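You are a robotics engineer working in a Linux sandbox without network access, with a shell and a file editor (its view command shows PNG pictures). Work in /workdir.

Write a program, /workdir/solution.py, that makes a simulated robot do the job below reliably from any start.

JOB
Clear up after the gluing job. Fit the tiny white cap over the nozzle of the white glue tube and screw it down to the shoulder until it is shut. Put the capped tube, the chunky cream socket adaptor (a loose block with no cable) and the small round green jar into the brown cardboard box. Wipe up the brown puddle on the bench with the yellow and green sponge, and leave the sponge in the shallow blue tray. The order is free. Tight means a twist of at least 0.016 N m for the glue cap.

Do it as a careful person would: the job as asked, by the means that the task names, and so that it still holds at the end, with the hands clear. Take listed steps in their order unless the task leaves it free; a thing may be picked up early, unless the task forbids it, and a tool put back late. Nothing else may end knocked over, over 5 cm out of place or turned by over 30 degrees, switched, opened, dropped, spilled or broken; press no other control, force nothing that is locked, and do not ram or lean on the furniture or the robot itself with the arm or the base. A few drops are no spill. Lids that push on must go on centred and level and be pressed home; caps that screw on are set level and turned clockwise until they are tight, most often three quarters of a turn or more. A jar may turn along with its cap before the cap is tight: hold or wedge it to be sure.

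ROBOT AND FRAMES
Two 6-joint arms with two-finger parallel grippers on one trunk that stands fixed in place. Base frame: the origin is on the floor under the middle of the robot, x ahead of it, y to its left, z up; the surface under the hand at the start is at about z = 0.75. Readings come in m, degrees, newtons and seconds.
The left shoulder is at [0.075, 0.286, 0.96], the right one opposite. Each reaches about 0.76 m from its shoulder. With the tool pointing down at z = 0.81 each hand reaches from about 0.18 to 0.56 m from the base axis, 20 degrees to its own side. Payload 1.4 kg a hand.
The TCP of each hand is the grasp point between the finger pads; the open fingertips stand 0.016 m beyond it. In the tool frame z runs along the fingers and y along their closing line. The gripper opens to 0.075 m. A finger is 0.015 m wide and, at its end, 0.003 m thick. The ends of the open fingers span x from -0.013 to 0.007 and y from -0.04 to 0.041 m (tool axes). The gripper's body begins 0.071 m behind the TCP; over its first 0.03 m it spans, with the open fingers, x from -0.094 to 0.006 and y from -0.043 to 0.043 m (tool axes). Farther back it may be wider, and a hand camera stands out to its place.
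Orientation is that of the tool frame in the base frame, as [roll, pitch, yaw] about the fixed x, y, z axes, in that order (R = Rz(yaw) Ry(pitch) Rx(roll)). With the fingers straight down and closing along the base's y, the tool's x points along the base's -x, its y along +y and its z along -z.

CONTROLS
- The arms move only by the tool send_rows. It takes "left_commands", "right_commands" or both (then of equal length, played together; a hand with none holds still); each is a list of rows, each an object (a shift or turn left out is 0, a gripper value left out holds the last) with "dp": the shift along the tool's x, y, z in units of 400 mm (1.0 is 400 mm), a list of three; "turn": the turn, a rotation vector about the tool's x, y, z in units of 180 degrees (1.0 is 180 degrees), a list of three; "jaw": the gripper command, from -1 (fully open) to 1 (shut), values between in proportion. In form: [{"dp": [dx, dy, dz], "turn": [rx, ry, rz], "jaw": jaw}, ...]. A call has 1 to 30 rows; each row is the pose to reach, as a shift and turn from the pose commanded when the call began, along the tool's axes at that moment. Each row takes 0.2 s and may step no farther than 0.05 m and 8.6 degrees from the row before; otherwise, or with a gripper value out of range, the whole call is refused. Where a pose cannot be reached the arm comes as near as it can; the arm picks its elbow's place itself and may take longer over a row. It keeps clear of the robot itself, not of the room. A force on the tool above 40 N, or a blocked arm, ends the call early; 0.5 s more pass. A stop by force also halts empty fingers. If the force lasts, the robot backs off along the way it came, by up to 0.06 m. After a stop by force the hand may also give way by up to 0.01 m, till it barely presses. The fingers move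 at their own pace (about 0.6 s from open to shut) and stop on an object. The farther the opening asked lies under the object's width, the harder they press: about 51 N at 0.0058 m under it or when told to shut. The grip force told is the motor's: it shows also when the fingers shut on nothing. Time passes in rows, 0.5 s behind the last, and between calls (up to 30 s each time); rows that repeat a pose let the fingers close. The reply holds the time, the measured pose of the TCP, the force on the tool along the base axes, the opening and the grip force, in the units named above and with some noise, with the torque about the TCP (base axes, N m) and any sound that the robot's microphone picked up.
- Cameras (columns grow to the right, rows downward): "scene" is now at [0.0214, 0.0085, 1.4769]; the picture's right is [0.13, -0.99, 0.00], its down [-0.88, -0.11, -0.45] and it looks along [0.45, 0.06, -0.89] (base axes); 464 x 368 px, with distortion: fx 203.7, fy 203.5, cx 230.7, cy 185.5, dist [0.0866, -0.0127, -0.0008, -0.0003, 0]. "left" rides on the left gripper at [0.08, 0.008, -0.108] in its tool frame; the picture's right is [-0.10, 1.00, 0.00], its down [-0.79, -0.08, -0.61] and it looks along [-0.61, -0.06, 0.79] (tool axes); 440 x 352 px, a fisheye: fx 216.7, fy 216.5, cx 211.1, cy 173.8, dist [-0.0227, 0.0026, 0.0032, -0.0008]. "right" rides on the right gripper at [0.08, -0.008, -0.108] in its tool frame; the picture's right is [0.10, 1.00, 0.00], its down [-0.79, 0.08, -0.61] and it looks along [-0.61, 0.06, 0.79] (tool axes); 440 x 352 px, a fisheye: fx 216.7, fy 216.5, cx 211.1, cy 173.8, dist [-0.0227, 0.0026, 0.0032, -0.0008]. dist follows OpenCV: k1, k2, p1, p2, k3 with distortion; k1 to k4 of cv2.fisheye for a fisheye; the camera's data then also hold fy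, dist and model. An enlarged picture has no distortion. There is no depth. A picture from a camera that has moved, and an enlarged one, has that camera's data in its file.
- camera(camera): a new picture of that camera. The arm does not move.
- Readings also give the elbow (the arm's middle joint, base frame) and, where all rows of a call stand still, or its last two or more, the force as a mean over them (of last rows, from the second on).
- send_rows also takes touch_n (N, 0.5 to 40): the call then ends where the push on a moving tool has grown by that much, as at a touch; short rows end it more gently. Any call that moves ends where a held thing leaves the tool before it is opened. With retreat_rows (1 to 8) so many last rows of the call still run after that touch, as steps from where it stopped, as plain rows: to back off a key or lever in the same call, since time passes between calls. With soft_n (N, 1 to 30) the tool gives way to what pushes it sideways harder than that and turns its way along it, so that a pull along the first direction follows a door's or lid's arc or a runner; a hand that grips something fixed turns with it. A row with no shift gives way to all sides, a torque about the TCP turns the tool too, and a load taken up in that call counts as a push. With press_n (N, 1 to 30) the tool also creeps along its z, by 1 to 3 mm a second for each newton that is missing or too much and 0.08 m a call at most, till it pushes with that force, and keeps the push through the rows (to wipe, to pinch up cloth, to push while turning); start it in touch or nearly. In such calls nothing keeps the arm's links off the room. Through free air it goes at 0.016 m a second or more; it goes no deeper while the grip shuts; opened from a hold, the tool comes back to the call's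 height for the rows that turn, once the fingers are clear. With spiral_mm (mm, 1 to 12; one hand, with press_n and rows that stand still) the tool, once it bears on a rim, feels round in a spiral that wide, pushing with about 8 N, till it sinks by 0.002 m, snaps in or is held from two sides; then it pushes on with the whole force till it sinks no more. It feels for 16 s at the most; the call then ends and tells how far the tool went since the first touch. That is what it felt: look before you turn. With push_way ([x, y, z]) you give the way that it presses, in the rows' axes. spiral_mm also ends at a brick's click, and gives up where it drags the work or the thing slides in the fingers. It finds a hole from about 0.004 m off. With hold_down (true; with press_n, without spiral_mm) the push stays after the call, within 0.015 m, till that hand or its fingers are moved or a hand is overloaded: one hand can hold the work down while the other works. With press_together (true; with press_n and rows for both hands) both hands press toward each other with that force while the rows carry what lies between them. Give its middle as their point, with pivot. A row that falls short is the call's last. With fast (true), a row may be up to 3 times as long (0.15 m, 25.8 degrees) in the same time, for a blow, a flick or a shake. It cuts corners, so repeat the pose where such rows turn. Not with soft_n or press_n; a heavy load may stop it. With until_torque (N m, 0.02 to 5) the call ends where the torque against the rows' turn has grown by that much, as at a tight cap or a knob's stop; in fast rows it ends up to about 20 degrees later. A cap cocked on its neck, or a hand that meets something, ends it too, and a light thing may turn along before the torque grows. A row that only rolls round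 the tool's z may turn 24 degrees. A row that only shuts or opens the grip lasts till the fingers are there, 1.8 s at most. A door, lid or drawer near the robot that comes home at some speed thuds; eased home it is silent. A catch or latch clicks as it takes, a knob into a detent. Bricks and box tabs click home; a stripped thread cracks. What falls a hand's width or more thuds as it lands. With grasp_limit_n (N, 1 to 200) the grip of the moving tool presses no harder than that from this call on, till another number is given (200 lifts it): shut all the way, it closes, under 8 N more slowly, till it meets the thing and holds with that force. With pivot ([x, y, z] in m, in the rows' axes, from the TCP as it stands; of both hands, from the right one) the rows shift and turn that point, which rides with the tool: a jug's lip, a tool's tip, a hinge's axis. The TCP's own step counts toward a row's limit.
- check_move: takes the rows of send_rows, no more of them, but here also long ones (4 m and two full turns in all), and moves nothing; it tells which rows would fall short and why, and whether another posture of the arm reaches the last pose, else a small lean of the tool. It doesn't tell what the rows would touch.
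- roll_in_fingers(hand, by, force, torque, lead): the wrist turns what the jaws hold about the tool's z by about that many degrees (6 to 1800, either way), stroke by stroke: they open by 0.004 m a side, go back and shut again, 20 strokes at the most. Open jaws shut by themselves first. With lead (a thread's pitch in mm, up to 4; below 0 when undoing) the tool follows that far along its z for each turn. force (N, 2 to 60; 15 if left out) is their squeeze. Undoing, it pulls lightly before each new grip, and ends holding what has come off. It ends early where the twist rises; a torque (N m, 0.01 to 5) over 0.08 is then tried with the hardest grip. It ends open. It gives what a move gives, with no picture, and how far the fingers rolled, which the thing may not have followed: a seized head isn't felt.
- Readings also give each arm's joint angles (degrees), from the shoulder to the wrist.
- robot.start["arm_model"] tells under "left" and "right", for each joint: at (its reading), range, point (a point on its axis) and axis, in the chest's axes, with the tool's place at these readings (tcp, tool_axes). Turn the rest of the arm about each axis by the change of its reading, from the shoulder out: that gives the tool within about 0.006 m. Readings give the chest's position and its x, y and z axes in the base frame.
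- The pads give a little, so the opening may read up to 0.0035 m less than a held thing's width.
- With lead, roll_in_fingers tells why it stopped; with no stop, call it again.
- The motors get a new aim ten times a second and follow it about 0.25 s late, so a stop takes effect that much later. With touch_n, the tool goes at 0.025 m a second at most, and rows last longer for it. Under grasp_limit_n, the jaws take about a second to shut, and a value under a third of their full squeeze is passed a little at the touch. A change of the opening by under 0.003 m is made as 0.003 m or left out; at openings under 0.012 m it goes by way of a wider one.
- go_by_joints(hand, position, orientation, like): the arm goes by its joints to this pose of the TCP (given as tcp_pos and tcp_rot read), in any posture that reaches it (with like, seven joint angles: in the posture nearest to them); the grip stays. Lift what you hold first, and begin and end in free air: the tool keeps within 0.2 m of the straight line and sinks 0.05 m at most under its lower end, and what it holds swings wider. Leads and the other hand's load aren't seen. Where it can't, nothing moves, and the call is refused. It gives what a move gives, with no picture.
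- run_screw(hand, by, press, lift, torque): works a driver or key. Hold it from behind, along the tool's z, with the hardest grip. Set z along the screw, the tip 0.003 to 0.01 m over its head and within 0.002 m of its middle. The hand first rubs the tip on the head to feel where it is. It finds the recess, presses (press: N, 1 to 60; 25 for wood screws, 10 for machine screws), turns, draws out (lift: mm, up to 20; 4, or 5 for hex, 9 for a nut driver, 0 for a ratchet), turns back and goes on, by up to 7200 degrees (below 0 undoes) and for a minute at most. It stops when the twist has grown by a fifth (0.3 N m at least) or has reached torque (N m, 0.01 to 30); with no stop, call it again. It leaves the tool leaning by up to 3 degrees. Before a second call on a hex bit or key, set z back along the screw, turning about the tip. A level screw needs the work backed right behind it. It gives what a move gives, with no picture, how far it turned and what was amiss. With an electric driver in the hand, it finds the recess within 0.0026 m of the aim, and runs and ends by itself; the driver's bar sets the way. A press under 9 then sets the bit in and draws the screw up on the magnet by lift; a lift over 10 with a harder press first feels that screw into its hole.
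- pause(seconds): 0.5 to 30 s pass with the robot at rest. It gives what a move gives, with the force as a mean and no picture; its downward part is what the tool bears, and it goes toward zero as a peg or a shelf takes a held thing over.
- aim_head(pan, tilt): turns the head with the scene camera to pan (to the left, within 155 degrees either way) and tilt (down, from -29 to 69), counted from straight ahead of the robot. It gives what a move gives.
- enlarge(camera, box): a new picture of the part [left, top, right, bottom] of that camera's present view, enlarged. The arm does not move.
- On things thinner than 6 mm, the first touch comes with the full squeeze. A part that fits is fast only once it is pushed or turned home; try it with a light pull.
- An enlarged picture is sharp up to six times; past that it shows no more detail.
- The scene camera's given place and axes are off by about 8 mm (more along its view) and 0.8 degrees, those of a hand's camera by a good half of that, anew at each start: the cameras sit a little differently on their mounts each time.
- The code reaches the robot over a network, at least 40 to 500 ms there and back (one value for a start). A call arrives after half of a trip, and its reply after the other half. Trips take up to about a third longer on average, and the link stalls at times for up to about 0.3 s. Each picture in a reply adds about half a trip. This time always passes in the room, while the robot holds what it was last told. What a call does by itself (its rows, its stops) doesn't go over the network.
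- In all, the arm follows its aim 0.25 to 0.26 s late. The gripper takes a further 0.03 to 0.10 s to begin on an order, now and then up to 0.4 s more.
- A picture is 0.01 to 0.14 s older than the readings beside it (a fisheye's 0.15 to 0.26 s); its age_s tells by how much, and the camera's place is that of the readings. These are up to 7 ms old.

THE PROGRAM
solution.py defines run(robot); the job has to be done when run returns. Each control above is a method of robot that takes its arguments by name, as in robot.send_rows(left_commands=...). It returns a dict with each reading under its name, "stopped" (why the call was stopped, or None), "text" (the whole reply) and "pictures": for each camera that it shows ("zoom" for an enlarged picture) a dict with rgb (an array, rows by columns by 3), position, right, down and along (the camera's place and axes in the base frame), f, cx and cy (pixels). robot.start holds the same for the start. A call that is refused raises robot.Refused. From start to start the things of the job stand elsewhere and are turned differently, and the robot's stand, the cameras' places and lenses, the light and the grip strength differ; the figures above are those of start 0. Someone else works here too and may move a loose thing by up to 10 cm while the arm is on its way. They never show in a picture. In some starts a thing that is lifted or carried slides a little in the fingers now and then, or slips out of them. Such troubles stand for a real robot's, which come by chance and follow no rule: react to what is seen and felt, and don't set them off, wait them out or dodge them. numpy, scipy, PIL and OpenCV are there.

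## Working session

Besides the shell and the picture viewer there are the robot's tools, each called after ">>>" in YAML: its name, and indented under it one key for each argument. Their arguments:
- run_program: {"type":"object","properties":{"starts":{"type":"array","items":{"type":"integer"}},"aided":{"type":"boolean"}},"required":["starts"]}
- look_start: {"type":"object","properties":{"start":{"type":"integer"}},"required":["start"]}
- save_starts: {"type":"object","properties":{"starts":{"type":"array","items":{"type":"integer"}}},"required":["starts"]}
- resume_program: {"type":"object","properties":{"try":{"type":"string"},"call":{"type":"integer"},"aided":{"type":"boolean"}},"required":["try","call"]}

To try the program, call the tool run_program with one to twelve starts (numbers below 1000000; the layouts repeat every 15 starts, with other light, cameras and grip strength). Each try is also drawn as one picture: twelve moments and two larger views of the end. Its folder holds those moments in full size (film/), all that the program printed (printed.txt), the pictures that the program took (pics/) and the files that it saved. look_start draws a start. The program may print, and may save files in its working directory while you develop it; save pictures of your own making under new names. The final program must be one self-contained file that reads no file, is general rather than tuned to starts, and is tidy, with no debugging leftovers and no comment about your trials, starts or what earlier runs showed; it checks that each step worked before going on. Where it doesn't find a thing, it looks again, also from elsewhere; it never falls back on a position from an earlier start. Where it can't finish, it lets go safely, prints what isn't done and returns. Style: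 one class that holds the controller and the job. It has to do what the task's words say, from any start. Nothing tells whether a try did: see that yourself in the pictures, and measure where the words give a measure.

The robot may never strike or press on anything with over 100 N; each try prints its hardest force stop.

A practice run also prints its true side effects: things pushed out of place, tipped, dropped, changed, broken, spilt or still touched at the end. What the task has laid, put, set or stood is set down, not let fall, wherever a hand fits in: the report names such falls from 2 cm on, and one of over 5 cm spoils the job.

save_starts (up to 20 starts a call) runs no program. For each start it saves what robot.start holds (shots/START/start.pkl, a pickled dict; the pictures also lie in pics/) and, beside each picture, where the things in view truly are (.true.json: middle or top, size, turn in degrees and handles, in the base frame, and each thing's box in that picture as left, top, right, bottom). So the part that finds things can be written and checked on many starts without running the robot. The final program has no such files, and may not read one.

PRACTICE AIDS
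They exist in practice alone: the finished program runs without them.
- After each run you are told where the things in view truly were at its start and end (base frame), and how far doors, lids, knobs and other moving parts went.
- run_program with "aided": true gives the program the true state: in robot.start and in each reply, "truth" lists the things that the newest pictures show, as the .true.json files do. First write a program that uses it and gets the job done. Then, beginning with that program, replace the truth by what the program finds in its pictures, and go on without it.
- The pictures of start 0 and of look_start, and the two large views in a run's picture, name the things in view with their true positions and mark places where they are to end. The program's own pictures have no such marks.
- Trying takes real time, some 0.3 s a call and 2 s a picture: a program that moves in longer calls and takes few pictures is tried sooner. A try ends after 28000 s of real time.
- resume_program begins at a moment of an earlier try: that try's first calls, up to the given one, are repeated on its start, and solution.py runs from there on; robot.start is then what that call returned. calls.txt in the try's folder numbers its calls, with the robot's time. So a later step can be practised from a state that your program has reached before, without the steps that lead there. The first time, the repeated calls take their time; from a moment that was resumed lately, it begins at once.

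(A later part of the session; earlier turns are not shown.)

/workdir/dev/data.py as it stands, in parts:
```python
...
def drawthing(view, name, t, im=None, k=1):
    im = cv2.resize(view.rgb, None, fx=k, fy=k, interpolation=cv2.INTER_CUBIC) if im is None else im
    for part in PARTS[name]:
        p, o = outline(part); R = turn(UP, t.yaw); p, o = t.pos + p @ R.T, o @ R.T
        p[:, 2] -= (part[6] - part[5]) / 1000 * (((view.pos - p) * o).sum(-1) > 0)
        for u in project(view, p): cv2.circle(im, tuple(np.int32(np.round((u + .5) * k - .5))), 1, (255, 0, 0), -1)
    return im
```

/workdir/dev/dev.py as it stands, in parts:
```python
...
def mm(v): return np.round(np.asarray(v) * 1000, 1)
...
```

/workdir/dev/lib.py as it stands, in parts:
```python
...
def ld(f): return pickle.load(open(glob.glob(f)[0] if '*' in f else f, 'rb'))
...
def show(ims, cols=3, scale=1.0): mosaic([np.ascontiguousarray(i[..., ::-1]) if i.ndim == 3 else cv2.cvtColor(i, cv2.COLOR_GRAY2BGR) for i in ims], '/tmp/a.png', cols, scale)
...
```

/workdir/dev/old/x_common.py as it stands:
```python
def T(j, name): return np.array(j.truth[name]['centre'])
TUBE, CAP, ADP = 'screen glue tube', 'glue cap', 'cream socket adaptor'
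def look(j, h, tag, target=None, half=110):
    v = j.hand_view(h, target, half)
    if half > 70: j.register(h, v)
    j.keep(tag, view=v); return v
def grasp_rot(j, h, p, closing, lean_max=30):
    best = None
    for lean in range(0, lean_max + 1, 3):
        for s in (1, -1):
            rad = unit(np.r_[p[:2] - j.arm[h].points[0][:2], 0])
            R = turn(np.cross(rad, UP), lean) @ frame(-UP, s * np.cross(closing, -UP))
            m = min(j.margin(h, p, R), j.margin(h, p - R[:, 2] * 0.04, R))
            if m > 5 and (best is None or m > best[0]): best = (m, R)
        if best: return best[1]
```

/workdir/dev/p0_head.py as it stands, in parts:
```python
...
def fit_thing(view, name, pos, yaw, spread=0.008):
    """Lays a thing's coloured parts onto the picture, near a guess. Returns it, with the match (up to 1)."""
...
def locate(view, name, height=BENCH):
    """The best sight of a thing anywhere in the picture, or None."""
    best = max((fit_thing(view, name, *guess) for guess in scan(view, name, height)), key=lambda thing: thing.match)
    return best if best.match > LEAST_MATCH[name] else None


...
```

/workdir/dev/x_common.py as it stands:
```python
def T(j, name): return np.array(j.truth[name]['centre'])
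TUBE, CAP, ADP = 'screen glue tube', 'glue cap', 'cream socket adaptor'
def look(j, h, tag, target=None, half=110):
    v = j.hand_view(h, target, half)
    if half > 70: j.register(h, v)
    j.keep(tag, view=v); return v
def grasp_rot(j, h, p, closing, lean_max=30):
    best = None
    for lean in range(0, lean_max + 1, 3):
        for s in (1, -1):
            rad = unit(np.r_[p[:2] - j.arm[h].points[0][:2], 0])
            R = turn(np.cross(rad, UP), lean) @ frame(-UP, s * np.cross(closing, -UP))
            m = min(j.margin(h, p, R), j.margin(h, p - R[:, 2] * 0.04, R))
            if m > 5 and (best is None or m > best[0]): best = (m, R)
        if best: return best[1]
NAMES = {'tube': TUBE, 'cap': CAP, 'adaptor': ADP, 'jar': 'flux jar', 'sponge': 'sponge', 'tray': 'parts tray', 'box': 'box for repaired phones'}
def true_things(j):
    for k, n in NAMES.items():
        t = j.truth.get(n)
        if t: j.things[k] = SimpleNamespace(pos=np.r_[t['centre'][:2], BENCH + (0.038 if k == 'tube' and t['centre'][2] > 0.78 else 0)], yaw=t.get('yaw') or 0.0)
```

```bash
cd /workdir/dev; cat p4_plan.py p5_hand.py p6_wipe.py
```

```text
    # ---- planning

    def ground(self, points, ignore):
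        """The height of what stands under each point or near it."""
        height = BENCH + 0.14 * (sample(self.to_tall, plan_pixels(points)) < 0.02)
        for name, thing in self.things.items():
            beyond = np.abs((points - thing.pos) @ turn(UP, thing.yaw)) - np.array(SIZE[name]) / 2
            near = (beyond[..., :2].max(-1) < 0.025) & (name != ignore)
            height = np.maximum(height, near * (thing.pos[2] + SIZE[name][2]))
        return height

    def clearance(self, points, ignore=()):
        """How far each set of points stays from the things on the bench."""
        gaps = [block_distance(points, name, thing) for name, thing in self.things.items() if name not in ignore]
        tall = sample(self.to_tall, plan_pixels(points))
        return np.min(gaps + [np.hypot(tall, np.maximum(points[..., 2] - BENCH - 0.14, 0))], 0).min(-1)

    def strain(self, hand, pos, rot, opening, ignore=(), rise=0.07):
        """Cost of working at each of these poses: it grows near other things and near the limits of the joints."""
        cost = 0.0
        for lift in (0, rise):
            angles, reached = self.solve(hand, pos + UP * lift, rot)
            room = np.degrees(np.abs(self.arm[hand].limits - angles[..., None]).min(-1))
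            cost = cost + np.where(reached, 0, 100) + (np.maximum([8, 8, 28, 8, 8, 15] - room, 0) ** 2).sum(-1) / 500
        points = pos[..., None, :] + hand_points(opening) @ np.swapaxes(rot, -1, -2)
        gap = np.minimum(self.clearance(points, ignore), points[..., 16:, 2].min(-1) - BENCH)
        return cost + (np.maximum(0.02 - gap, 0) / 0.01) ** 3

    def holds(self, name, upright):
        """Tool poses that take a thing, in the thing's frame, and the cost of their lean."""
        yaws = np.arange(0, 360, 20) if name in ('jar', 'cap') else (0,) if upright and name == 'tube' else (0, 180)
        leans = ((0,), (0,)) if upright else (np.arange(-40, 41, 8), (-8, -4, 0, 4, 8))
        yaw, pitch, roll = (grid.ravel() for grid in np.meshgrid(yaws, *leans))
        rot = turn(UP, yaw) @ DOWN @ turn((1, 0, 0), roll) @ turn((0, 1, 0), pitch)
        lowest = (hand_points(SIZE[name][1])[[0, 1, 8, 9]] @ np.swapaxes(rot, 1, 2))[..., 2].min(-1)
        return UP * (GRIPS[name][0] + 0.001 - lowest)[:, None], rot, (pitch / 30) ** 2 + (roll / 7) ** 2

    def best_holds(self, hand, name, upright=False):
        """A few good holds on a thing where it lies, the best first."""
        thing, (pos, rot, cost) = self.things[name], self.holds(name, upright)
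        ignore = (name, 'adaptor') if thing.pos[2] > BENCH + 0.02 else (name,)
        cost = cost + self.strain(hand, *carried(thing.pos, thing.yaw, pos, rot), GRIPS[name][1], ignore)
        return [SimpleNamespace(name=name, pos=pos[k], rot=rot[k], cost=cost[k]) for k in np.argsort(cost)[:8]]

    def best_place(self, hand, hold, places):
        """The best of the places (positions, turns, costs) for a thing that is held so, with the cost."""
        pos, yaw, cost = places
        opening = min(GRIPS[hold.name][4] + 0.012, FULL_OPENING)
        ignore = (hold.name, 'tray') if hold.name == 'sponge' else (hold.name,)
        cost = cost + self.strain(hand, *carried(pos, yaw, hold.pos, hold.rot), opening, ignore)
        return SimpleNamespace(pos=pos[cost.argmin()], yaw=yaw[cost.argmin()], cost=cost.min())

    def best_hold(self, hand, name, places):
        """The hold that serves best both to take a thing and to set it at one of the places."""
        holds = self.best_holds(hand, name)
        for hold in holds:
            hold.cost += self.best_place(hand, hold, places).cost
        return min(holds, key=lambda hold: hold.cost)

    def roomy(self, name, pos, yaws, margin):
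        """All pairs of these positions and turns at which a thing fits, with their outlines and a cost for tight ones."""
        pos, yaw = np.repeat(pos, len(yaws), 0), np.tile(yaws, len(pos))
        points = pos[:, None] + footprint(name) @ np.swapaxes(turn(UP, yaw), 1, 2) + UP * 0.008
        gap = self.clearance(points, (name,))
        fits = gap > min(0.006, gap.max() - 0.002)
        return pos[fits], yaw[fits], points[fits], (np.maximum(margin - gap[fits], 0) / 0.008) ** 2

    def bench_places(self, name, near):
        """Free places on the bare bench, the nearer to a point the better."""
        grid = plan_points(np.argwhere(self.room[::25, ::25] > SIZE[name][1] / 2 + 0.008)[:, ::-1] * 25)
        grid = grid[np.argsort(np.linalg.norm(grid - near, axis=1))[:160]]
        pos, yaw, points, cost = self.roomy(name, grid, np.arange(0, 360, 30.0), 0.03)
        edge = sample(self.room, plan_pixels(points)).min(-1)
        cost = cost + (np.maximum(0.02 - edge, 0) / 0.008) ** 2 + 4 * np.linalg.norm(pos - near, axis=1)
        best = np.argsort(cost)[:900]
        return pos[best], yaw[best], cost[best]

    def box_places(self, name):
        """Free places on the floor of the box, the farther from its middle the better, which leaves room for more."""
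        box = self.things['box']
        local = np.array([(x, y, 0.003) for x in np.linspace(-0.063, 0.063, 15) for y in np.linspace(-0.048, 0.048, 13)])
        pos, yaw, points, cost = self.roomy(name, box.pos + local @ turn(UP, box.yaw).T, box.yaw + np.arange(0, 360, 90), 0.016)
        inside = (np.abs((points - box.pos) @ turn(UP, box.yaw))[..., :2] < np.array(SIZE['box'][:2]) / 2).all((1, 2))
        return pos, yaw, cost + 100 * ~inside - 12 * np.linalg.norm(pos - box.pos, axis=1)

    def tray_places(self):
        tray = self.things['tray']
        return np.array([tray.pos + UP * 0.002] * 2), tray.yaw + np.array([0, 180]), np.zeros(2)

    # ---- taking and setting down

    def check_load(self, hand):
        load = self.load[hand]
        if load and not GRIPS[load.name][3] < self.width(hand) < GRIPS[load.name][4]:
            raise RuntimeError('the %s is not held well' % load.name)

    def sight(self, hand, name):
        """Checks with the hand's camera that a thing is still where it was, and notes its exact place."""
        old = self.things[name]
        view = self.look(hand, old.pos + UP * SIZE[name][2] / 2)
        if name == 'cap':
            pos, _, match = fit_round(self.hand_view(hand, old.pos, 40), CAP_STANDING, old.pos, UP, (0.003, 0.003, 0), 0)
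            new = SimpleNamespace(pos=pos, yaw=old.yaw, match=match)
        else:
            guesses = [old.pos, self.restacked(old.pos)] if name == 'tube' else [old.pos]
            fits = [(fit_thing(view, name, guess, old.yaw), guess) for guess in guesses]
            new, guess = max(fits, key=lambda fit: fit[0].match - 10 * np.linalg.norm(fit[0].pos - fit[1]))
            new.yaw = old.yaw if name == 'jar' else new.yaw
            old = SimpleNamespace(pos=guess, yaw=old.yaw)
        if new.match < LEAST_MATCH[name] or np.linalg.norm(new.pos - old.pos) > 0.02:
            raise RuntimeError('the %s is not where it was' % name)
        self.things[name] = new
        return new

    def pick(self, hand, hold):
        """Takes a thing with this hold and lifts it a little."""
        name, (_, opening, force, _, _) = hold.name, GRIPS[hold.name]
        if hold.cost > 30:
            raise RuntimeError('the %s hand has no way to take the %s' % (hand, name))
        if not self.sightings[hand]:
            self.calibrate(hand)
        thing = self.things[name]
        pos, rot = carried(thing.pos, thing.yaw, hold.pos, hold.rot)
        self.travel(hand, pos + UP * 0.07, rot, opening)
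        thing = self.sight(hand, name)
        pos, rot = carried(thing.pos, thing.yaw, hold.pos, hold.rot)
        self.glide(hand, (pos + UP * (SIZE[name][2] + 0.006), rot), step=0.02)
        thing = self.sight(hand, name)
        pos, rot = carried(thing.pos, thing.yaw, hold.pos, hold.rot)
        self.glide(hand, (pos + UP * (SIZE[name][2] + 0.003), rot), (pos + UP * 0.002, rot), step=0.012)
        if np.linalg.norm(self.pose(hand)[0] - pos) > 0.011:
            raise RuntimeError('something is in the way at the %s' % name)
        self.trim(hand, pos, across=0.0006 if name == 'cap' else 0.0015)
        self.grip(hand, 0, force)
        pos, rot = self.pose(hand)
        level, closing = turn(UP, thing.yaw), hold.rot[:, 1]
        local = (pos - thing.pos) @ level
        self.load[hand] = SimpleNamespace(name=name, pos=local - closing * ((local - hold.pos) @ closing), rot=level.T @ rot)
        self.packed.pop(name, None)
        self.check_load(hand)
        self.glide(hand, (pos + UP * 0.025, rot), step=0.012)
        self.check_load(hand)

    def put(self, hand, place):
        """Sets the hand's load down at a place, lets go and rises."""
        load = self.load[hand]
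        pos, rot = carried(place.pos, place.yaw, load.pos, load.rot)
        self.glide(hand, (np.r_[pos[:2], self.pose(hand)[0][2]], rot), (pos + UP * 0.015, rot), step=0.02)
        self.glide(hand, (pos, rot), step=0.006)
        self.check_load(hand)
        if self.pose(hand)[0][2] - pos[2] > 0.012:
            raise RuntimeError('something is in the way under the %s' % load.name)
        self.grip(hand, GRIPS[load.name][4] + 0.01)
        self.things[load.name], self.load[hand] = SimpleNamespace(pos=place.pos, yaw=place.yaw), None
        self.glide(hand, (pos + UP * 0.075, rot), step=0.015)

    def put_on_bench(self, hand, places):
        load = self.load[hand]
        place = self.best_place(hand, load, places)
        pos, rot = carried(place.pos, place.yaw, load.pos, load.rot)
        self.travel(hand, pos + UP * 0.025, rot)
        self.look(hand, place.pos)
        self.put(hand, place)

    def put_into(self, hand, container, places):
        """Sets the hand's load down in the box or the tray, wherever that has got to."""
        load, rise = self.load[hand], UP * (0.085 if container == 'box' else 0.06)
        for _ in range(4):
            old, place = self.things[container], self.best_place(hand, load, places())
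            if place.cost > 30:
                break
            pos, rot = carried(place.pos, place.yaw, load.pos, load.rot)
            self.travel(hand, np.r_[(old.pos - 0.055 * rot[:, 0])[:2], pos[2]] + rise, rot)
            view = self.look(hand)
            new = fit_thing(view, container, old.pos, old.yaw)
            other = locate(view, container)
            if other and other.match > new.match + 0.03:
                new, other.yaw = other, old.yaw + (other.yaw - old.yaw + 90) % 180 - 90
            if new.match < LEAST_MATCH[container]:
                break
            self.things[container] = new
            self.place_packed()
            if np.linalg.norm(new.pos - old.pos) < 0.015 and abs(new.yaw - old.yaw) < 8:
                place.pos = new.pos + turn(UP, new.yaw - old.yaw) @ (place.pos - old.pos)
                place.yaw += new.yaw - old.yaw
                return self.put(hand, place)
        raise RuntimeError('the %s cannot be set into the %s' % (load.name, container))

    def holds_for(self, hand, name, places, upright=False):
        """The hand's hold on a thing, or None if the thing first had to be brought within its reach."""
        hold = self.best_holds(hand, name, True)[0] if upright else self.best_hold(hand, name, places)
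        if hold.cost < 2.5:
            return hold
        pos, yaw, cost = self.bench_places(name, np.r_[self.things[name].pos[:2], BENCH])
        taking = [self.strain(hand, *carried(pos, yaw, *local), GRIPS[name][1], (name,))
                  for local in list(zip(*self.holds(name, True)[:2]))[:2]]
        cost = cost + 2 * np.min(taking, 0)
        best = np.argsort(cost)[:250]
        places = pos[best], yaw[best], cost[best]
        helper, first = min(((helper, self.best_hold(helper, name, places)) for helper in HANDS), key=lambda pair: pair[1].cost)
        if hold.cost < min(first.cost, 10):
            return hold
        self.pick(helper, first)
        self.put_on_bench(helper, places)
        return None

    def pack(self, name):
        """Puts a thing into the box."""
        if not self.load['left']:
            pos, yaw, cost = self.box_places(name)
            hold = self.holds_for('left', name, (pos, yaw, cost - cost.min()))
            if hold is None:
                return
            self.pick('left', hold)
        self.put_into('left', 'box', lambda: self.box_places(name))
        self.note_packing(name)

    # ---- wiping

    def strokes(self, hold):
        """The sponge's turn and the corners of a loop along which it covers the puddle, with the cost."""
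        yaws = np.arange(0, 360, 15.0)
        level = turn(UP, yaws)
        local = self.puddle @ level
        low, high = local.min(1), local.max(1)
        reach = np.maximum((high - low) / 2 - (0.032, 0.0, 0.0), (0.005, 0.03, 0.0))
        loop = ((low + high)[:, None] / 2 + reach[:, None] * [(-1, -1, 0), (-1, 1, 0), (1, 1, 0), (1, -1, 0)]) @ np.swapaxes(level, 1, 2)
        points = loop[:, :, None] + (footprint('sponge') @ np.swapaxes(level, 1, 2))[:, None] + UP * 0.008
        cost = self.strain('right', *carried(loop, np.repeat(yaws[:, None], 4, 1), hold.pos, hold.rot), 0.05, ('sponge',), 0.03)
        cost = (cost + (np.maximum(0.03 - self.clearance(points, ('sponge',)), 0) / 0.012) ** 3).max(1)
        return yaws[cost.argmin()], loop[cost.argmin()], cost.min()

    def wipe(self):
        holds = self.best_holds('right', 'sponge')
        hold = min(holds, key=lambda hold: hold.cost + self.strokes(hold)[2] + self.best_place('right', hold, self.tray_places()).cost)
        if self.strokes(hold)[2] > 15:
            raise RuntimeError('there is no room to wipe')
        self.pick('right', hold)
        load = self.load['right']
        yaw, loop, _ = self.strokes(load)
        way, rot = carried(loop, yaw, load.pos, load.rot)
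        self.travel('right', way[0] + UP * 0.02, rot)
        self.look('right', loop.mean(0))
        self.glide('right', (way[0] - UP * 0.004, rot), step=0.008)
        self.glide('right', *[(pos - UP * 0.005, rot) for pos in [*way[1:], way[0]] * 4], step=0.016)
        self.glide('right', (way[0] + UP * 0.025, rot), step=0.012)
        self.check_load('right')
        self.put_sponge_away()

    def put_sponge_away(self):
        if not self.load['right']:
            self.pick('right', self.best_hold('right', 'sponge', self.tray_places()))
        self.put_into('right', 'tray', self.tray_places)
```

```bash
cd /workdir/dev; cat p7_cap.py p8_run.py dev.py lib.py mos.py data.py
```

```text
    # ---- capping

    def in_tool(self, hand, base, axis):
        pos, rot = self.pose(hand)
        return (base - pos) @ rot, axis @ rot

    def from_tool(self, hand, base, axis):
        pos, rot = self.pose(hand)
        return pos + rot @ base, rot @ axis

    def fit_held(self, view, shape, base, axis, across, depth, tilt, gaps, least):
        """Fits a round body whose place is known so well across the line of sight and along it."""
        spread = (frame(base - view.pos, view.rot[:, 0]) * (across, across, depth)).T
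        base, axis, match = fit_round(view, shape, base, axis, spread, tilt, gaps)
        if match < least:
            raise RuntimeError('the tube or its cap is not seen where it should be')
        return base, axis

    def present_tube(self):
        """Holds the tube nozzle up where the right hand can work on it, and finds how it sits in the fingers."""
        load = self.load['left']
        spots = STATION + np.array([(x, y, 0) for x in (0, -0.03, 0.03) for y in (0, -0.03, 0.03)])
        rots = np.array([turn(np.cross(UP, out), 12) @ frame(out, -UP) for out in (spots - self.arm['left'].points[0]) * (1, 1, 0)])
        tail = spots[:, None] + (footprint('tube') - load.pos) @ load.rot @ np.swapaxes(rots, 1, 2)
        cost = self.strain('left', spots, rots, 0.04, ('tube',), 0) + (np.maximum(0.03 - self.clearance(tail, ('tube',)), 0) / 0.01) ** 3
        best = (cost + 20 * np.linalg.norm(spots - STATION, axis=1)).argmin()
        self.travel('left', spots[best], rots[best])
        self.nozzle = (TUBE_RIM - load.pos) @ load.rot, TUBE_AXIS @ load.rot
        base, axis = self.from_tool('left', *self.nozzle)
        view = self.hand_view('left', base + axis * 0.01, 45)
        base, axis = self.fit_held(view, NOZZLE_BELOW, base, axis, 0.003, 0.001, 5, (0.0015, 0.0007, 0.0003), 0.2)
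        self.nozzle = self.in_tool('left', base, axis)
        self.link = np.zeros(3), np.zeros(3)

    def sight_nozzle(self, stage):
        """Where the neck's top and axis are for the right hand, by both hands' cameras, and the cap's axis."""
        free = stage < 3
        base, axis = self.from_tool('left', *self.nozzle)
        mouth, cap_axis = self.from_tool('right', *self.cap)
        above, below = self.hand_view('right', mouth, 37 if stage else 55), self.hand_view('left', base + axis * 0.018, 37)
        base, axis = self.fit_held(below, NOZZLE_BELOW if free else NOZZLE_BELOW[:2] + NOZZLE_BELOW[4:], base, axis,
                                   0.002, 0.001, 3 if free else 1, (0.001, 0.0005, 0.0003), 0.2)
        self.nozzle = self.in_tool('left', base, axis)
        if stage == 0:
            self.link = self.fit_held(above, SHOULDER, base, axis, 0.009, 0.009, 0, (0.002, 0.0007), 0.3)[0] - base, np.zeros(3)
        seen, seen_axis = self.fit_held(above, NOZZLE_ABOVE if free else SHOULDER, base + self.link[0], unit(axis + self.link[1]),
                                        0.002, 0.002, 5 if free else 0, (0.0008, 0.0003), 0.3)
        self.link = seen - base, seen_axis - axis
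        if free:
            mouth, cap_axis = self.fit_held(above, CAP_HELD, mouth, cap_axis, 0.0006, 0.0002, (0.4, 1.5), (0.0005, 0.0003), 0.1)
            self.cap = self.in_tool('right', mouth, cap_axis)
        gap = mouth - seen - seen_axis * NECK_TOP
        if stage:
            neck = base + axis * NECK_TOP
            other = self.fit_held(below, CAP_MOUTH, neck + gap, unit(cap_axis - self.link[1]), 0.002, 0.0005, 1, (0.001, 0.0003), 0.2)[0]
            weights = [(frame(point - view.pos, UP) / (1, 1, 20)).T for view, point in ((above, mouth), (below, other))]
            gap = np.linalg.lstsq(np.concatenate(weights), np.r_[weights[0] @ gap, weights[1] @ (other - neck)], rcond=None)[0]
        return mouth - gap, seen_axis, cap_axis

    def seat_cap(self):
        """Brings the cap over the nozzle and lowers it onto the neck in steps, looking before each."""
        load = self.load['right']
        self.cap = (-UP * CAP_SUNK - load.pos) @ load.rot, UP @ load.rot
        pos, rot = self.pose('right')
        over = self.from_tool('left', *self.nozzle)[0] + UP * 0.052
        self.glide('right', (np.r_[pos[:2], over[2]], rot))
        self.travel('right', over, frame(-UP, heading(-120)))
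        self.look('right', over - UP * 0.15)
        for stage, height in enumerate((0.021, 0.017, 0.009, 0.003, 0.001, -0.002)):
            neck, axis, cap_axis = self.sight_nozzle(stage)
            rot, lean = self.pose('right')[1], np.cross(cap_axis, axis)
            rot = rotation(lean) @ rot if np.linalg.norm(lean) > 0.02 else rot
            self.glide('right', (neck + axis * height - rot @ self.cap[0], rot), step=0.01)
            self.trim('right', neck + axis * height, self.cap[0], 0.0004)
            for hand in HANDS:
                self.check_load(hand)
        self.load['right'], self.turned = None, 0.0
        del self.things['cap']

    def roll(self, point, degrees, sink=0.0, **options):
        """Turns the right tool clockwise about a line along its z through this point."""
        (pos, rot), parts = self.pose('right'), np.linspace(0, 1, int(abs(degrees) / 7.5) + 2)[1:]
        rots = rot @ turn(UP, degrees * parts)
        return self.glide('right', *zip(pos + rot @ point + np.outer(parts, rot[:, 2]) * sink - rots @ point, rots), **options)

    def screw_cap(self):
        """Turns the cap, stroke by stroke, until the twist has stopped two strokes in a row."""
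        start, stops = self.pose('right')[1] @ turn(UP, -25), 0
        point = np.r_[self.cap[0][:2], RIM_IN_HAND]
        for stroke in range(14):
            before = self.pose('right')[1]
            stopped = self.roll(point, 75 if stroke else 50, 0.0005, until_torque=TIGHT_TWIST)
            self.turned += np.degrees(rotvec(before.T @ self.pose('right')[1])[2])
            stops = stops + 1 if stopped and self.width('right') > 0.004 else 0
            self.check_load('left')
            self.grip('right', 0.018)
            if stops == 2:
                return
            self.roll(point, np.degrees(rotvec(self.pose('right')[1].T @ start)[2]))
            base, axis = self.from_tool('left', *self.nozzle)
            view = self.hand_view('right', base + self.link[0] + axis * 0.01, 37)
            rim = self.fit_held(view, SHOULDER, base + self.link[0], unit(axis + self.link[1]), 0.002, 0.002, 0, (0.0008, 0.0003, 0.00015), 0.3)[0]
            self.link = rim - base, self.link[1]
            self.trim('right', rim, point, along=0.001)
            self.grip('right', 0, 25)
            if self.width('right') < 0.003:
                raise RuntimeError('the cap is not on the nozzle')
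        raise RuntimeError('the cap does not get tight')

    def cap_height(self):
        """How far the cap's mouth stands over the tube's rim, by the left camera."""
        base, axis = self.from_tool('left', *self.nozzle)
        view = self.hand_view('left', base + axis * 0.012, 37)
        base, axis = self.fit_held(view, NOZZLE_BELOW[:1] + NOZZLE_BELOW[4:], base, axis, 0.001, 0.0001, 0.5, (0.001, 0.0003), 0.2)
        spread = frame(axis, view.rot[:, 0]).T * [[0.0007], [0.00001], [0.002]]
        mouth, _, match = fit_round(view, CAP_SIDE, base + axis * 0.007, axis, spread, 0.5, (0.0006, 0.0002))
        return (mouth - base) @ axis, match

    def close_tube(self):
        tube = self.holds_for('left', 'tube', None, upright=True)
        cap = tube and self.holds_for('right', 'cap', None, upright=True)
        if not cap:
            return
        self.pick('left', tube)
        self.present_tube()
        self.pick('right', cap)
        self.seat_cap()
        self.screw_cap()
        pos, rot = self.pose('right')
        self.glide('right', (pos - rot[:, 2] * 0.04, rot), step=0.015)
        self.cap_height()
        self.tight = True
        self.park('right')
        self.pack('tube')

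    # ---- the job

    def chores(self):
        """What is still to do, in order: its wording, the things that it needs and the step that does it."""
        chores = [(len(self.puddle), 'wipe up the puddle', ('sponge', 'tray'), self.wipe),
                  (not self.inside('sponge', 'tray'), 'leave the sponge in the tray', ('sponge', 'tray'), self.put_sponge_away),
                  (not self.tight, 'cap the tube', ('tube', 'cap'), self.close_tube)]
        chores += [(name not in self.packed, 'put the %s into the box' % name, (name, 'box'), lambda name=name: self.pack(name))
                   for name in CARGO]
        return [chore[1:] for chore in chores if chore[0]]

    def let_go(self):
        """Sets down what the hands still hold, and lifts them clear."""
        for hand in reversed(HANDS):
            load = self.load[hand]
            try:
                if load and self.width(hand) > GRIPS[load.name][3] / 2:
                    self.put_on_bench(hand, self.bench_places(load.name, self.things[load.name].pos))
            except (RuntimeError, self.robot.Refused) as trouble:
                print('Setback:', trouble)
            self.load[hand] = None
            self.grip(hand, min(self.width(hand) + 0.012, FULL_OPENING))
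            pos, rot = self.pose(hand)
            self.glide(hand, (np.r_[pos[:2], min(pos[2] + 0.06, 1.0)], rot), step=0.015)
            self.park(hand)

    def run(self):
        setbacks = {}
        for _ in range(40):
            wording = None
            try:
                self.survey()
                todo = [chore for chore in self.chores() if setbacks.get(chore[0], 0) < 4]
                if not todo:
                    break
                wording, needs, step = todo[0]
                for name in needs:
                    if name not in self.things:
                        raise RuntimeError('the %s is not found' % name)
                step()
            except (RuntimeError, self.robot.Refused) as trouble:
                print('Setback:', trouble)
                setbacks[wording] = setbacks.get(wording, 0) + 1
                self.let_go()
        for wording, _, _ in self.chores():
            print('Not done:', wording)

import pickle, time
np.set_printoptions(suppress=True, precision=4, linewidth=200)
def mm(v): return np.round(np.asarray(v) * 1000, 1)
TNAMES = {'tube': 'screen glue tube', 'cap': 'glue cap', 'adaptor': 'cream socket adaptor', 'jar': 'flux jar', 'sponge': 'sponge', 'tray': 'parts tray', 'box': 'box for repaired phones'}
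LOG = open('log.txt', 'w', buffering=1)
def log(*a): print(*a, file=LOG)
MAX_SETBACKS = 2
class Dev(Job):
    count = 0
    def __init__(self, robot):
        self.truth = {}
        self.note(robot.start)
        super().__init__(robot)
    def note(self, reply):
        for t in reply.get('truth') or []:
            if 'centre' in t: self.truth[t['name']] = t
    def call(self, control, **a):
        r = super().call(control, **a)
        self.count += 1
        self.note(r)
        if control not in ('enlarge', 'camera', 'aim_head'):
            for h in [h for h in HANDS if h + '_commands' in a or a.get('hand') == h]:
                p, R = self.reading(h)
                log('#%d %.0fs %s %s' % (self.count, r['clock'], control[:4], h[0]), len(a.get(h + '_commands', ())), 'at', mm(self.pose(h)[0]), 'F', r[h + '_ft_force'], 'w', r[h + '_width'], r[h + '_gripper_force'], r['stopped'] or '', {k: v for k, v in a.items() if 'commands' not in k and control == 'send_rows'} or '')
            extra = [l for l in r['text'].split('\n') if not l.startswith(('left_', 'right_', 'left joints', 'right joints', 'chest', 'head', 'clock'))]
            if extra: log('    TEXT', extra)
        return r
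    def register(self, hand, view):
        before = self.offset[hand]
        ok = super().register(hand, view)
        log('  reg', hand, ok and self.matched, mm(self.offset[hand][0]), 'change', mm(self.offset[hand][0] - before[0]), np.degrees(rotvec(before[1].T @ self.offset[hand][1])).round(1))
        self.keep(hand[0], view=SimpleNamespace(**{k: v for k, v in vars(view).items() if k != 'likeness'}), hand=hand)
        return ok
    def fit_fingers(self, hand, view):
        r = super().fit_fingers(hand, view); log('  fingers', hand, mm(r[0]), round(r[1], 2)); return r
    def survey(self):
        t0 = time.time(); super().survey()
        log('SURVEY #%d %.0fs' % (self.count, time.time() - t0), ' '.join('%s %s %.0f q%.2f' % (n, mm(t.pos).round(), t.yaw, getattr(t, 'match', 0)) for n, t in self.things.items()), 'wet', len(self.puddle), 'packed', list(self.packed))
        self.keep('survey', plan=self.plan.rgb, head=self.head)
    def sight(self, hand, name):
        old = self.things[name]; t = super().sight(hand, name)
        log('  sight', name, mm(t.pos - old.pos), '%.1f q%.2f' % (t.yaw - old.yaw, t.match)); return t
    def pick(self, hand, hold):
        log('PICK', hand, hold.name, 'cost %.1f' % hold.cost, 'z', hold.rot[:, 2].round(2), 'x', hold.rot[:, 0].round(2)); super().pick(hand, hold); self.tr(hold.name)
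    def put(self, hand, place):
        name = self.load[hand].name
        log('PUT', hand, name, mm(place.pos), '%.0f cost %.1f' % (place.yaw, place.cost)); super().put(hand, place)
    def fit_held(self, view, shape, base, axis, across, depth, tilt, gaps, least):
        spread = (frame(base - view.pos, view.rot[:, 0]) * (across, across, depth)).T
        b, a, q = fit_round(view, shape, base, axis, spread, tilt, gaps)
        names = {k: v for k, v in globals().items() if k.startswith(('SHOULDER', 'NOZZLE', 'CAP_'))}
        tag = next((k for k, v in names.items() if v is shape), 'BODY')
        log('   fit %s q%.2f' % (tag, q), mm(b - base), '%.1f deg' % np.degrees(np.linalg.norm(a - axis)))
        im = vars(view).setdefault('drawn', view.rgb.copy()); num = vars(view).setdefault('num', '%03d%s' % (self.count, tag[:3]))
        p, o, sg = round_body(view, b[None], a[None], shape)
        for u, g in zip(project(view, p[0]), sg): cv2.circle(im, tuple(np.int32(np.round(u))), 1, {1: (255, 0, 0), -1: (0, 0, 255), 0: (0, 200, 0)}[g], -1)
        cv2.imwrite('m%s.png' % num, im[..., ::-1])
        pickle.dump(dict(view=SimpleNamespace(**{k: v for k, v in vars(view).items() if k != 'drawn'}), args=(shape, base, axis, across, depth, tilt, gaps), out=(b, a, q)), open('f%03d_%s.pkl' % (self.count, tag), 'wb'))
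        if q < least: raise RuntimeError('the tube or its cap is not seen where it should be')
        return b, a
    def sight_nozzle(self, stage):
        neck, axis, cap_axis = super().sight_nozzle(stage); gap = self.from_tool('right', *self.cap)[0] - neck
        log('  STAGE', stage, 'h %.1f' % (gap @ axis * 1000), 'lat', mm(gap - axis * (gap @ axis)), 'tilt', np.degrees(np.cross(cap_axis, axis)).round(1), 'cap', mm(self.cap[0]), 'nozzle', mm(self.nozzle[0]), self.nozzle[1].round(2), 'link', mm(self.link[0])); self.tr('cap', 'tube')
        return neck, axis, cap_axis
    def roll(self, point, degrees, sink=0.0, **o):
        r = super().roll(point, degrees, sink, **o)
        if o: log('  STROKE', r, 'before %.0f' % self.turned); self.tr('cap', 'tube')
        return r
    def cap_height(self):
        r = super().cap_height(); log('  CAP HEIGHT', mm(r[0]), round(r[1], 2), 'turned %.0f' % self.turned); print('cap height', mm(r[0]), 'turned %.0f' % self.turned); return r
    def let_go(self):
        import traceback; log('SETBACK', traceback.format_exc()[-600:]); self.setbacks = getattr(self, 'setbacks', 0) + 1
        if self.setbacks > MAX_SETBACKS: raise SystemExit(0)
        super().let_go()
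    def keep(self, tag, **data):
        pickle.dump(dict(data, truth=dict(self.truth), pose={h: self.pose(h) for h in HANDS}, things=dict(self.things), load=dict(self.load), mount=dict(self.mount), state={k: v for k, v in self.state.items() if k not in ('pictures', 'text')}), open('k%03d_%s.pkl' % (self.count, tag), 'wb'))
    def tr(self, *names):
        for n in names:
            t = self.truth.get(TNAMES[n])
            if t: log('  truth', n, t['centre'], 'yaw', t.get('yaw'), 'tilt', t.get('tilt'), t.get('foot_top_z'))
    def checkpoint(self, **extra):
        vars(self.plan).pop('likeness', None)
        d = {k: v for k, v in self.__dict__.items() if k not in ('robot', 'sift')}
        pickle.dump((d, extra), open('cp%03d.pkl' % self.count, 'wb')); log('checkpoint', self.count); print('checkpoint', self.count)
    @classmethod
    def resume(cls, robot, path):
        self = cls.__new__(cls); d, extra = pickle.load(open(path, 'rb'))
        self.__dict__.update(d); self.robot = robot; self.sift = cv2.SIFT_create(contrastThreshold=0.01)
        return self, SimpleNamespace(**extra)
import glob, pickle, sys, os
src = ''.join(open(f).read() for f in sorted(glob.glob('/workdir/dev/p[0-8]_*.py')))
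exec(compile(src, 'lib_src', 'exec'), globals())
np.set_printoptions(suppress=True, precision=4, linewidth=200)
from mos import mosaic
def mm(v): return np.round(np.asarray(v) * 1000, 1)
def ld(f): return pickle.load(open(glob.glob(f)[0] if '*' in f else f, 'rb'))
def offline(start=0):
    return Job(SimpleNamespace(start=ld('/workdir/shots/%d/start.pkl' % start)))
def show(ims, cols=3, scale=1.0): mosaic([np.ascontiguousarray(i[..., ::-1]) if i.ndim == 3 else cv2.cvtColor(i, cv2.COLOR_GRAY2BGR) for i in ims], '/tmp/a.png', cols, scale)
def draw(view, shape, base, axis, k=2, im=None):
    im = cv2.resize(view.rgb, None, fx=k, fy=k, interpolation=cv2.INTER_CUBIC) if im is None else im
    p, o, s = round_body(view, np.array([base]), np.array([axis]), shape)
    for u, sg in zip(project(view, p[0]), s): cv2.circle(im, tuple(np.int32(np.round((u + 0.5) * k - 0.5))), 1, {1: (255, 0, 0), -1: (0, 0, 255), 0: (0, 200, 0)}[sg], -1)
    return im
import sys, cv2, numpy as np
def mosaic(files, out, cols=3, scale=1.0, label=True):
    ims=[cv2.imread(f) if isinstance(f,str) else f for f in files]
    ims=[cv2.resize(i,None,fx=scale,fy=scale,interpolation=cv2.INTER_CUBIC if scale>1 else cv2.INTER_AREA) for i in ims]
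    H=max(i.shape[0] for i in ims); W=max(i.shape[1] for i in ims)
    rows=(len(ims)+cols-1)//cols
    M=np.zeros((rows*H,cols*W,3),np.uint8)
    for k,i in enumerate(ims):
        y,x=k//cols*H,k%cols*W
        M[y:y+i.shape[0],x:x+i.shape[1]]=i
        if label and isinstance(files[k],str): cv2.putText(M,files[k][-24:-4],(x+3,y+12),0,0.4,(0,0,255),1)
    cv2.imwrite(out,M)
if __name__=='__main__':
    mosaic(sys.argv[3:], '/tmp/a.png', int(sys.argv[1]), float(sys.argv[2]))
from lib import *
exec(open('x_common.py').read().split('def look')[0])
NAMES = {'tube': TUBE, 'cap': CAP, 'adaptor': ADP, 'jar': 'flux jar', 'sponge': 'sponge', 'tray': 'parts tray', 'box': 'box for repaired phones'}
RUNS = sorted(glob.glob('/workdir/runs/01[78]_start*'), key=lambda f: int(f.split('start')[1]) % 15)
def true(d, name):
    t = d['truth'].get(NAMES[name])
    if not t: return None
    yaw = t.get('yaw')
    if name == 'sponge':
        c = np.array(t['corners']); e = np.roll(c, -1, 0) - c; e = e[np.linalg.norm(e[:, :2], axis=1).argmax()]; yaw = np.degrees(np.arctan2(e[1], e[0]))
    return np.array(t['centre']), yaw
def plan_of(s): return overhead(s['plan'], s['head'].pos)
def drawthing(view, name, t, im=None, k=1):
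    im = cv2.resize(view.rgb, None, fx=k, fy=k, interpolation=cv2.INTER_CUBIC) if im is None else im
    for part in PARTS[name]:
        p, o = outline(part); R = turn(UP, t.yaw); p, o = t.pos + p @ R.T, o @ R.T
        p[:, 2] -= (part[6] - part[5]) / 1000 * (((view.pos - p) * o).sum(-1) > 0)
        for u in project(view, p): cv2.circle(im, tuple(np.int32(np.round((u + .5) * k - .5))), 1, (255, 0, 0), -1)
    return im
```

>>> run_program:
  starts: [0]
  aided: true

```text
start 0: the program ran to its end; ended at 166 s after 101 calls; force stops 0; side effects: sponge is still touched; picture: runs/020_start0/film.png
truly, at the start (base frame, m): screen glue tube middle [0.5, -0.058, 0.796], turned 89.0 degrees; box for repaired phones middle [0.429, 0.378, 0.78], turned 37.0 degrees; cream socket adaptor middle [0.5, -0.064, 0.769], turned 90.0 degrees; flux jar middle [0.52, 0.07, 0.762], turned 90.0 degrees; sponge middle [0.402, -0.338, 0.766]; parts tray top [0.52, -0.29, 0.751], turned 88.0 degrees; green flux lid middle [0.52, 0.07, 0.771], turned 90.0 degrees; parts tray middle [0.52, -0.29, 0.759], turned 90.0 degrees; yellow screwdriver middle [0.613, -0.178, 0.756], turned 87.0 degrees; hot air heat knob middle [0.569, -0.402, 0.808], turned to -0.0 degrees (shut -120.0, open 120.0); hot air station flex middle [0.613, -0.032, 0.757]; red screwdriver middle [0.636, -0.188, 0.756], turned 98.0 degrees; hot air station plug middle [0.61, 0.2, 0.783], turned 90.0 degrees; hot air switch middle [0.574, -0.445, 0.807], turned to 12.0 degrees (shut 12.0, open -12.0)
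truly, at the end (base frame, m): screen glue tube middle [0.5, -0.058, 0.796], turned 89.0 degrees; box for repaired phones middle [0.429, 0.378, 0.78], turned 37.0 degrees; cream socket adaptor middle [0.5, -0.064, 0.769], turned 90.0 degrees; flux jar middle [0.52, 0.07, 0.762], turned 90.0 degrees; sponge middle [0.518, -0.271, 0.825]; parts tray top [0.52, -0.29, 0.751], turned 88.0 degrees; parts tray middle [0.52, -0.29, 0.759], turned 90.0 degrees; glue cap middle [0.5, -0.17, 0.76], turned 90.0 degrees; hot air heat knob middle [0.569, -0.402, 0.808], turned to -0.0 degrees (shut -120.0, open 120.0); yellow screwdriver middle [0.613, -0.178, 0.756], turned 87.0 degrees; red screwdriver middle [0.636, -0.188, 0.756], turned 98.0 degrees; hot air station middle [0.645, -0.416, 0.817], turned -90.0 degrees; hot air handpiece middle [0.684, -0.338, 0.795], turned -180.0 degrees; hot air cradle middle [0.693, -0.338, 0.78], turned 90.0 degrees; board brush middle [0.725, -0.17, 0.758], turned 94.0 degrees; hot air station flex middle [0.613, -0.032, 0.757]
truly, parts that move: hot air heat knob turns from -120 (shut) to 120 (open) degrees: -0 at the start, -0 to -0 on the way, -0 at the end; hot air switch turns from 12 (shut) to -12 (open) degrees: 12 at the start, 12 to 12 on the way, 12 at the end
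Setback: the sponge cannot be set into the tray
Setback: the sponge cannot be set into the tray
Setback: the sponge cannot be set into the tray
```

```bash
cd /workdir/runs/020_start0; cut -c1-230 log.txt | head -90; ls | head -50
```

```text
#1 3s send l 11 at [219.1 471.4 999.2] F [-0.7, -1.3, 0.1] w 0.075 0.1  
#2 4s go_b l 0 at [219.  471.4 999.5] F [0.8, 0.2, 0.5] w 0.075 0.1  
#3 6s send r 9 at [ 218.8 -500.2  996.2] F [-2.5, 5.3, -3.3] w 0.075 0.0  
#4 7s go_b r 0 at [ 219.1 -500.7  996.2] F [-0.7, 0.1, -0.5] w 0.075 0.1  
SURVEY #9 9s jar [518.  64. 750.] 66 q0.89 sponge [ 398. -341.  750.] 43 q0.94 tray [ 517. -295.  750.] 90 q0.82 box [430. 372. 750.] 37 q0.75 tube [496. -69. 788.] 270 q0.86 adaptor [496. -69. 750.] 270 q0.00 cap [ 496. -174.  75
PICK right sponge cost 0.0 z [ 0.  0. -1.] x [-1.  0.  0.]
#10 19s send r 19 at [ 458.1 -419.7  810.2] F [-6.2, 1.3, 0.2] w 0.075 0.1  
#11 21s send r 1 at [ 458.6 -419.8  810.4] F [-4.4, 0.0, 0.0] w 0.0499 0.1  
#12 22s send r 3 at [ 458.7 -420.1  810.3] F [-2.4, 1.2, -0.2] w 0.0499 0.1  
  fingers right [-1.8  3.   2.9] 0.89
  reg right 101 [-1.8 -0.9 -0.7] change [-1.8 -0.9 -0.7] [ 1.   1.8 -3.3]
#15 25s send r 9 at [ 398.6 -338.5  848.5] F [-0.7, -0.8, 0.0] w 0.0499 0.1  
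#16 26s send r 1 at [ 398.2 -341.4  847.7] F [5.7, -0.2, -0.9] w 0.075 0.1  
  reg right 294 [-1.3 -2.  -0.3] change [-0.7  0.1  0.2] [-0.   0.1  0.1]
  sight sponge [-0.2 -0.7  0. ] -0.2 q0.95
#18 28s send r 2 at [ 396.5 -340.9  814.4] F [-2.8, -0.7, 2.0] w 0.075 0.0  
  reg right 259 [-1.  -1.7  0.5] change [0.3 0.4 0.8] [ 0.  -0.  -0.1]
  sight sponge [ 0.1 -0.   0. ] -0.2 q0.90
#20 30s send r 4 at [ 397.8 -340.8  779.9] F [0.0, -0.4, 1.7] w 0.075 0.0  
#21 31s send r 1 at [ 396.9 -341.4  776.7] F [-4.1, -0.2, 2.5] w 0.075 0.1  
#22 34s send r 3 at [ 397.2 -342.1  776.7] F [-0.4, 0.7, 1.7] w 0.0534 5.2  {'grasp_limit_n': 8}
#23 35s send r 3 at [ 396.9 -341.8  801.4] F [-0.4, -0.9, -3.0] w 0.0504 5.3  
  truth sponge [0.402, -0.338, 0.789] yaw None tilt None None
#24 38s send r 13 at [ 381.4 -169.1  797.1] F [-2.7, -2.4, 1.1] w 0.0493 5.6  
#25 39s send r 1 at [ 381.2 -169.2  796. ] F [-3.7, -0.8, 0.2] w 0.0493 5.9  
  reg right 248 [ 0.  -6.3 -0.8] change [ 1.9 -1.8  0.1] [ 0.7 -0.4 -0.2]
#27 41s send r 3 at [ 382.9 -170.   776.1] F [1.7, 1.1, 4.8] w 0.0494 5.9  
#28 48s send r 30 at [ 384.5 -104.9  776. ] F [-8.8, -4.2, 3.8] w 0.0494 6.0  
#29 52s send r 18 at [ 391.9 -160.8  777.2] F [4.4, 1.7, 0.8] w 0.0494 4.9  
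#30 54s send r 3 at [ 382.1 -169.5  801.5] F [0.5, 0.6, -3.0] w 0.0493 5.5  
#31 58s send r 17 at [ 516.9 -240.3  838.7] F [-12.3, -3.4, -0.6] w 0.0493 5.4  
#32 59s send r 1 at [ 516.4 -241.   836.5] F [8.8, 2.1, -0.7] w 0.0493 4.9  
  reg right False [ 1.3 -1.9 -0.3] change [0. 0. 0.] [0. 0. 0.]
#34 61s send r 5 at [ 518.7 -281.7  837.7] F [1.4, 0.6, -0.1] w 0.0493 5.7  
#35 62s send r 1 at [ 517.7 -280.1  838.2] F [4.2, -0.2, -0.9] w 0.0493 5.4  
  reg right 31 [-2.1  0.1 -1.9] change [-2.8  1.5 -1.3] [-0.5  0.1  0. ]
SETBACK Traceback (most recent call last):
  File "solution.py", line 1217, in run
    step()
    ~~~~^^
  File "solution.py", line 1036, in wipe
    self.put_sponge_away()
    ~~~~~~~~~~~~~~~~~~~~^^
  File "solution.py", line 1041, in put_sponge_away
    self.put_into('right', 'tray', self.tray_places)
    ~~~~~~~~~~~~~^^^^^^^^^^^^^^^^^^^^^^^^^^^^^^^^^^^
  File "solution.py", line 975, in put_into
    raise RuntimeError('the %s cannot be set into the %s' % (load.name, container))
RuntimeError: the sponge cannot be set into the tray

#37 67s send r 17 at [ 399.1 -239.6  816.6] F [2.7, -0.3, -1.0] w 0.0493 5.3  
#38 68s send r 1 at [ 399.3 -238.9  803. ] F [0.5, -0.1, 2.5] w 0.0493 5.1  
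  reg right 175 [-1.1 -4.6 -0.2] change [0.3 0.  0.1] [ 0.   0.2 -0. ]
PUT right sponge [ 400. -240.  750.] 0 cost 0.4
#40 70s send r 2 at [ 398.5 -237.9  793.8] F [0.3, -0.4, 1.8] w 0.0493 4.9  
#41 71s send r 3 at [ 398.6 -239.7  778.5] F [-1.8, 1.1, 2.5] w 0.0494 6.3  
#42 73s send r 3 at [ 397.8 -239.9  777.6] F [-0.8, 0.3, 1.5] w 0.0744 0.0  
#43 74s send r 5 at [ 399.7 -239.6  852.6] F [0.0, 0.5, -1.8] w 0.0744 0.1  
#44 76s send r 3 at [ 399.9 -239.6  852.7] F [0.3, 0.9, -1.0] w 0.0744 0.1  
#45 77s send r 4 at [ 398.5 -239.5  912.1] F [0.6, -0.5, -2.2] w 0.0744 0.1  
#46 81s send r 15 at [ 222.5 -502.5 1000.7] F [2.3, -1.3, 1.5] w 0.0744 0.0  
#47 82s send r 1 at [ 221.3 -500.8 1001.2] F [1.4, -1.3, 0.4] w 0.0744 0.2  
#48 83s go_b r 0 at [ 221.7 -500.1 1001.1] F [-0.5, 0.4, -0.4] w 0.0744 0.1  
#49 84s send l 3 at [218.8 471.4 999.5] F [-0.8, -0.2, -0.7] w 0.075 0.0  
#50 85s send l 1 at [218.6 471.3 999.5] F [-0.2, -0.6, -1.1] w 0.075 0.0  
SURVEY #53 6s jar [518.  64. 750.] -3 q0.89 sponge [ 399. -240.  750.] -0 q0.95 tray [ 517. -295.  750.] 90 q0.82 box [430. 372. 750.] 37 q0.75 tube [496. -69. 788.] 270 q0.86 adaptor [496. -69. 750.] 270 q0.00 cap [ 496. -174.  7
PICK right sponge cost 0.0 z [ 0.  0. -1.] x [-1.  0.  0.]
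#54 95s send r 18 at [ 398.9 -238.9  847.8] F [-0.9, -1.4, -0.5] w 0.0744 0.1  
#55 96s send r 1 at [ 397.7 -240.5  846.8] F [-4.7, -0.4, 0.0] w 0.0744 0.0  
  reg right 402 [-0.6 -5.2 -0.7] change [ 0.5 -0.7 -0.3] [0.  0.  0.1]
  sight sponge [-0.1 -0.3  0. ] -0.2 q0.93
#57 98s send r 2 at [ 397.7 -239.7  814.9] F [1.9, -0.4, 2.0] w 0.0744 0.0  
  reg right 241 [-1.1 -6.3 -0.7] change [-0.5 -1.1  0. ] [0.1 0.1 0.1]
  sight sponge [-0.1 -0.1  0. ] -0.0 q0.88
#59 100s send r 4 at [ 399.6 -240.4  779.1] F [0.7, -0.3, 1.9] w 0.0744 0.1  
#60 101s send r 1 at [ 396.8 -240.5  775.8] F [-4.3, -0.6, 1.2] w 0.0744 0.1  
#61 102s send r 1 at [ 398.6 -240.5  776.5] F [2.4, -0.2, -0.1] w 0.0744 0.0  
#62 105s send r 3 at [ 399.  -239.6  776.4] F [-2.0, -0.8, 0.9] w 0.0531 5.8  {'grasp_limit_n': 8}
#63 106s send r 3 at [ 399.6 -239.4  802.1] F [-1.3, -0.1, -2.5] w 0.0501 5.5  
  truth sponge [0.403, -0.235, 0.79] yaw None tilt None None
#64 110s send r 16 at [ 516.5 -238.9  838. ] F [-4.8, -2.0, -1.1] w 0.0501 5.4  
#65 111s send r 1 at [ 515.4 -238.6  835.9] F [8.4, 2.5, -0.9] w 0.0501 5.2  
  reg right 51 [-2.5  0.5 -1.5] change [-1.2  1.6 -0.4] [ 0.1 -0.3 -0.2]
#67 114s send r 5 at [ 514.3 -276.4  836.1] F [5.8, 0.8, -1.6] w 0.0501 5.9  
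#68 114s send r 1 at [ 513.8 -274.9  835.7] F [6.9, 1.2, 0.7] w 0.0501 5.8  
  reg right 97 [-3.1 -0.2 -0.9] change [-1.2 -0.4  0.8] [0.5 0.3 0. ]
SETBACK Traceback (most recent call last):
  File "solution.py", line 1217, in run
    step()
    ~~~~^^
calls.txt
film
film.png
k009_survey.pkl
k014_r.pkl
k017_r.pkl
k019_r.pkl
k026_r.pkl
k033_r.pkl
k036_r.pkl
k039_r.pkl
k053_survey.pkl
k056_r.pkl
k058_r.pkl
k066_r.pkl
k069_r.pkl
k072_r.pkl
k086_survey.pkl
k089_r.pkl
k091_r.pkl
k098_r.pkl
k101_r.pkl
log.txt
pics
printed.txt
solution.py
```

```bash
cd /workdir/dev; cat > t4.py <<'E'
from data import *
ims=[]
for k in ('033','036','066','069'):
    d=ld('/workdir/runs/020_start0/k%s_r.pkl'%k); v=d['view']; old=d['things']['tray']
    new=fit_thing(v,'tray',old.pos,old.yaw); o=locate(v,'tray')
    print(mm(old.pos),old.yaw, mm(new.pos),new.yaw,new.match, o)
    ims.append(drawthing(v,'tray',new))
show(ims,2,1.2)
E
python3 t4.py
```

```text
[ 516.7 -294.9  750. ] 89.88026442676659 [ 520.2 -334.3  750. ] 90.99587670594812 0.5502374887543047 None
[ 520.2 -334.3  750. ] 90.99587670594812 [ 516.8 -371.1  750. ] 90.97548310700675 0.30662302278061865 None
[ 516.8 -294.8  750. ] 89.65043636557286 [ 516.7 -330.9  750. ] 91.43023007094497 0.5730517404781768 namespace(pos=array([ 0.5167, -0.3309,  0.75  ]), yaw=np.float64(91.38378933208614), match=0.542957041920468)
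[ 516.7 -330.9  750. ] 91.43023007094497 [ 517.4 -369.3  750. ] 92.03662236259022 0.3103348933929889 None
```

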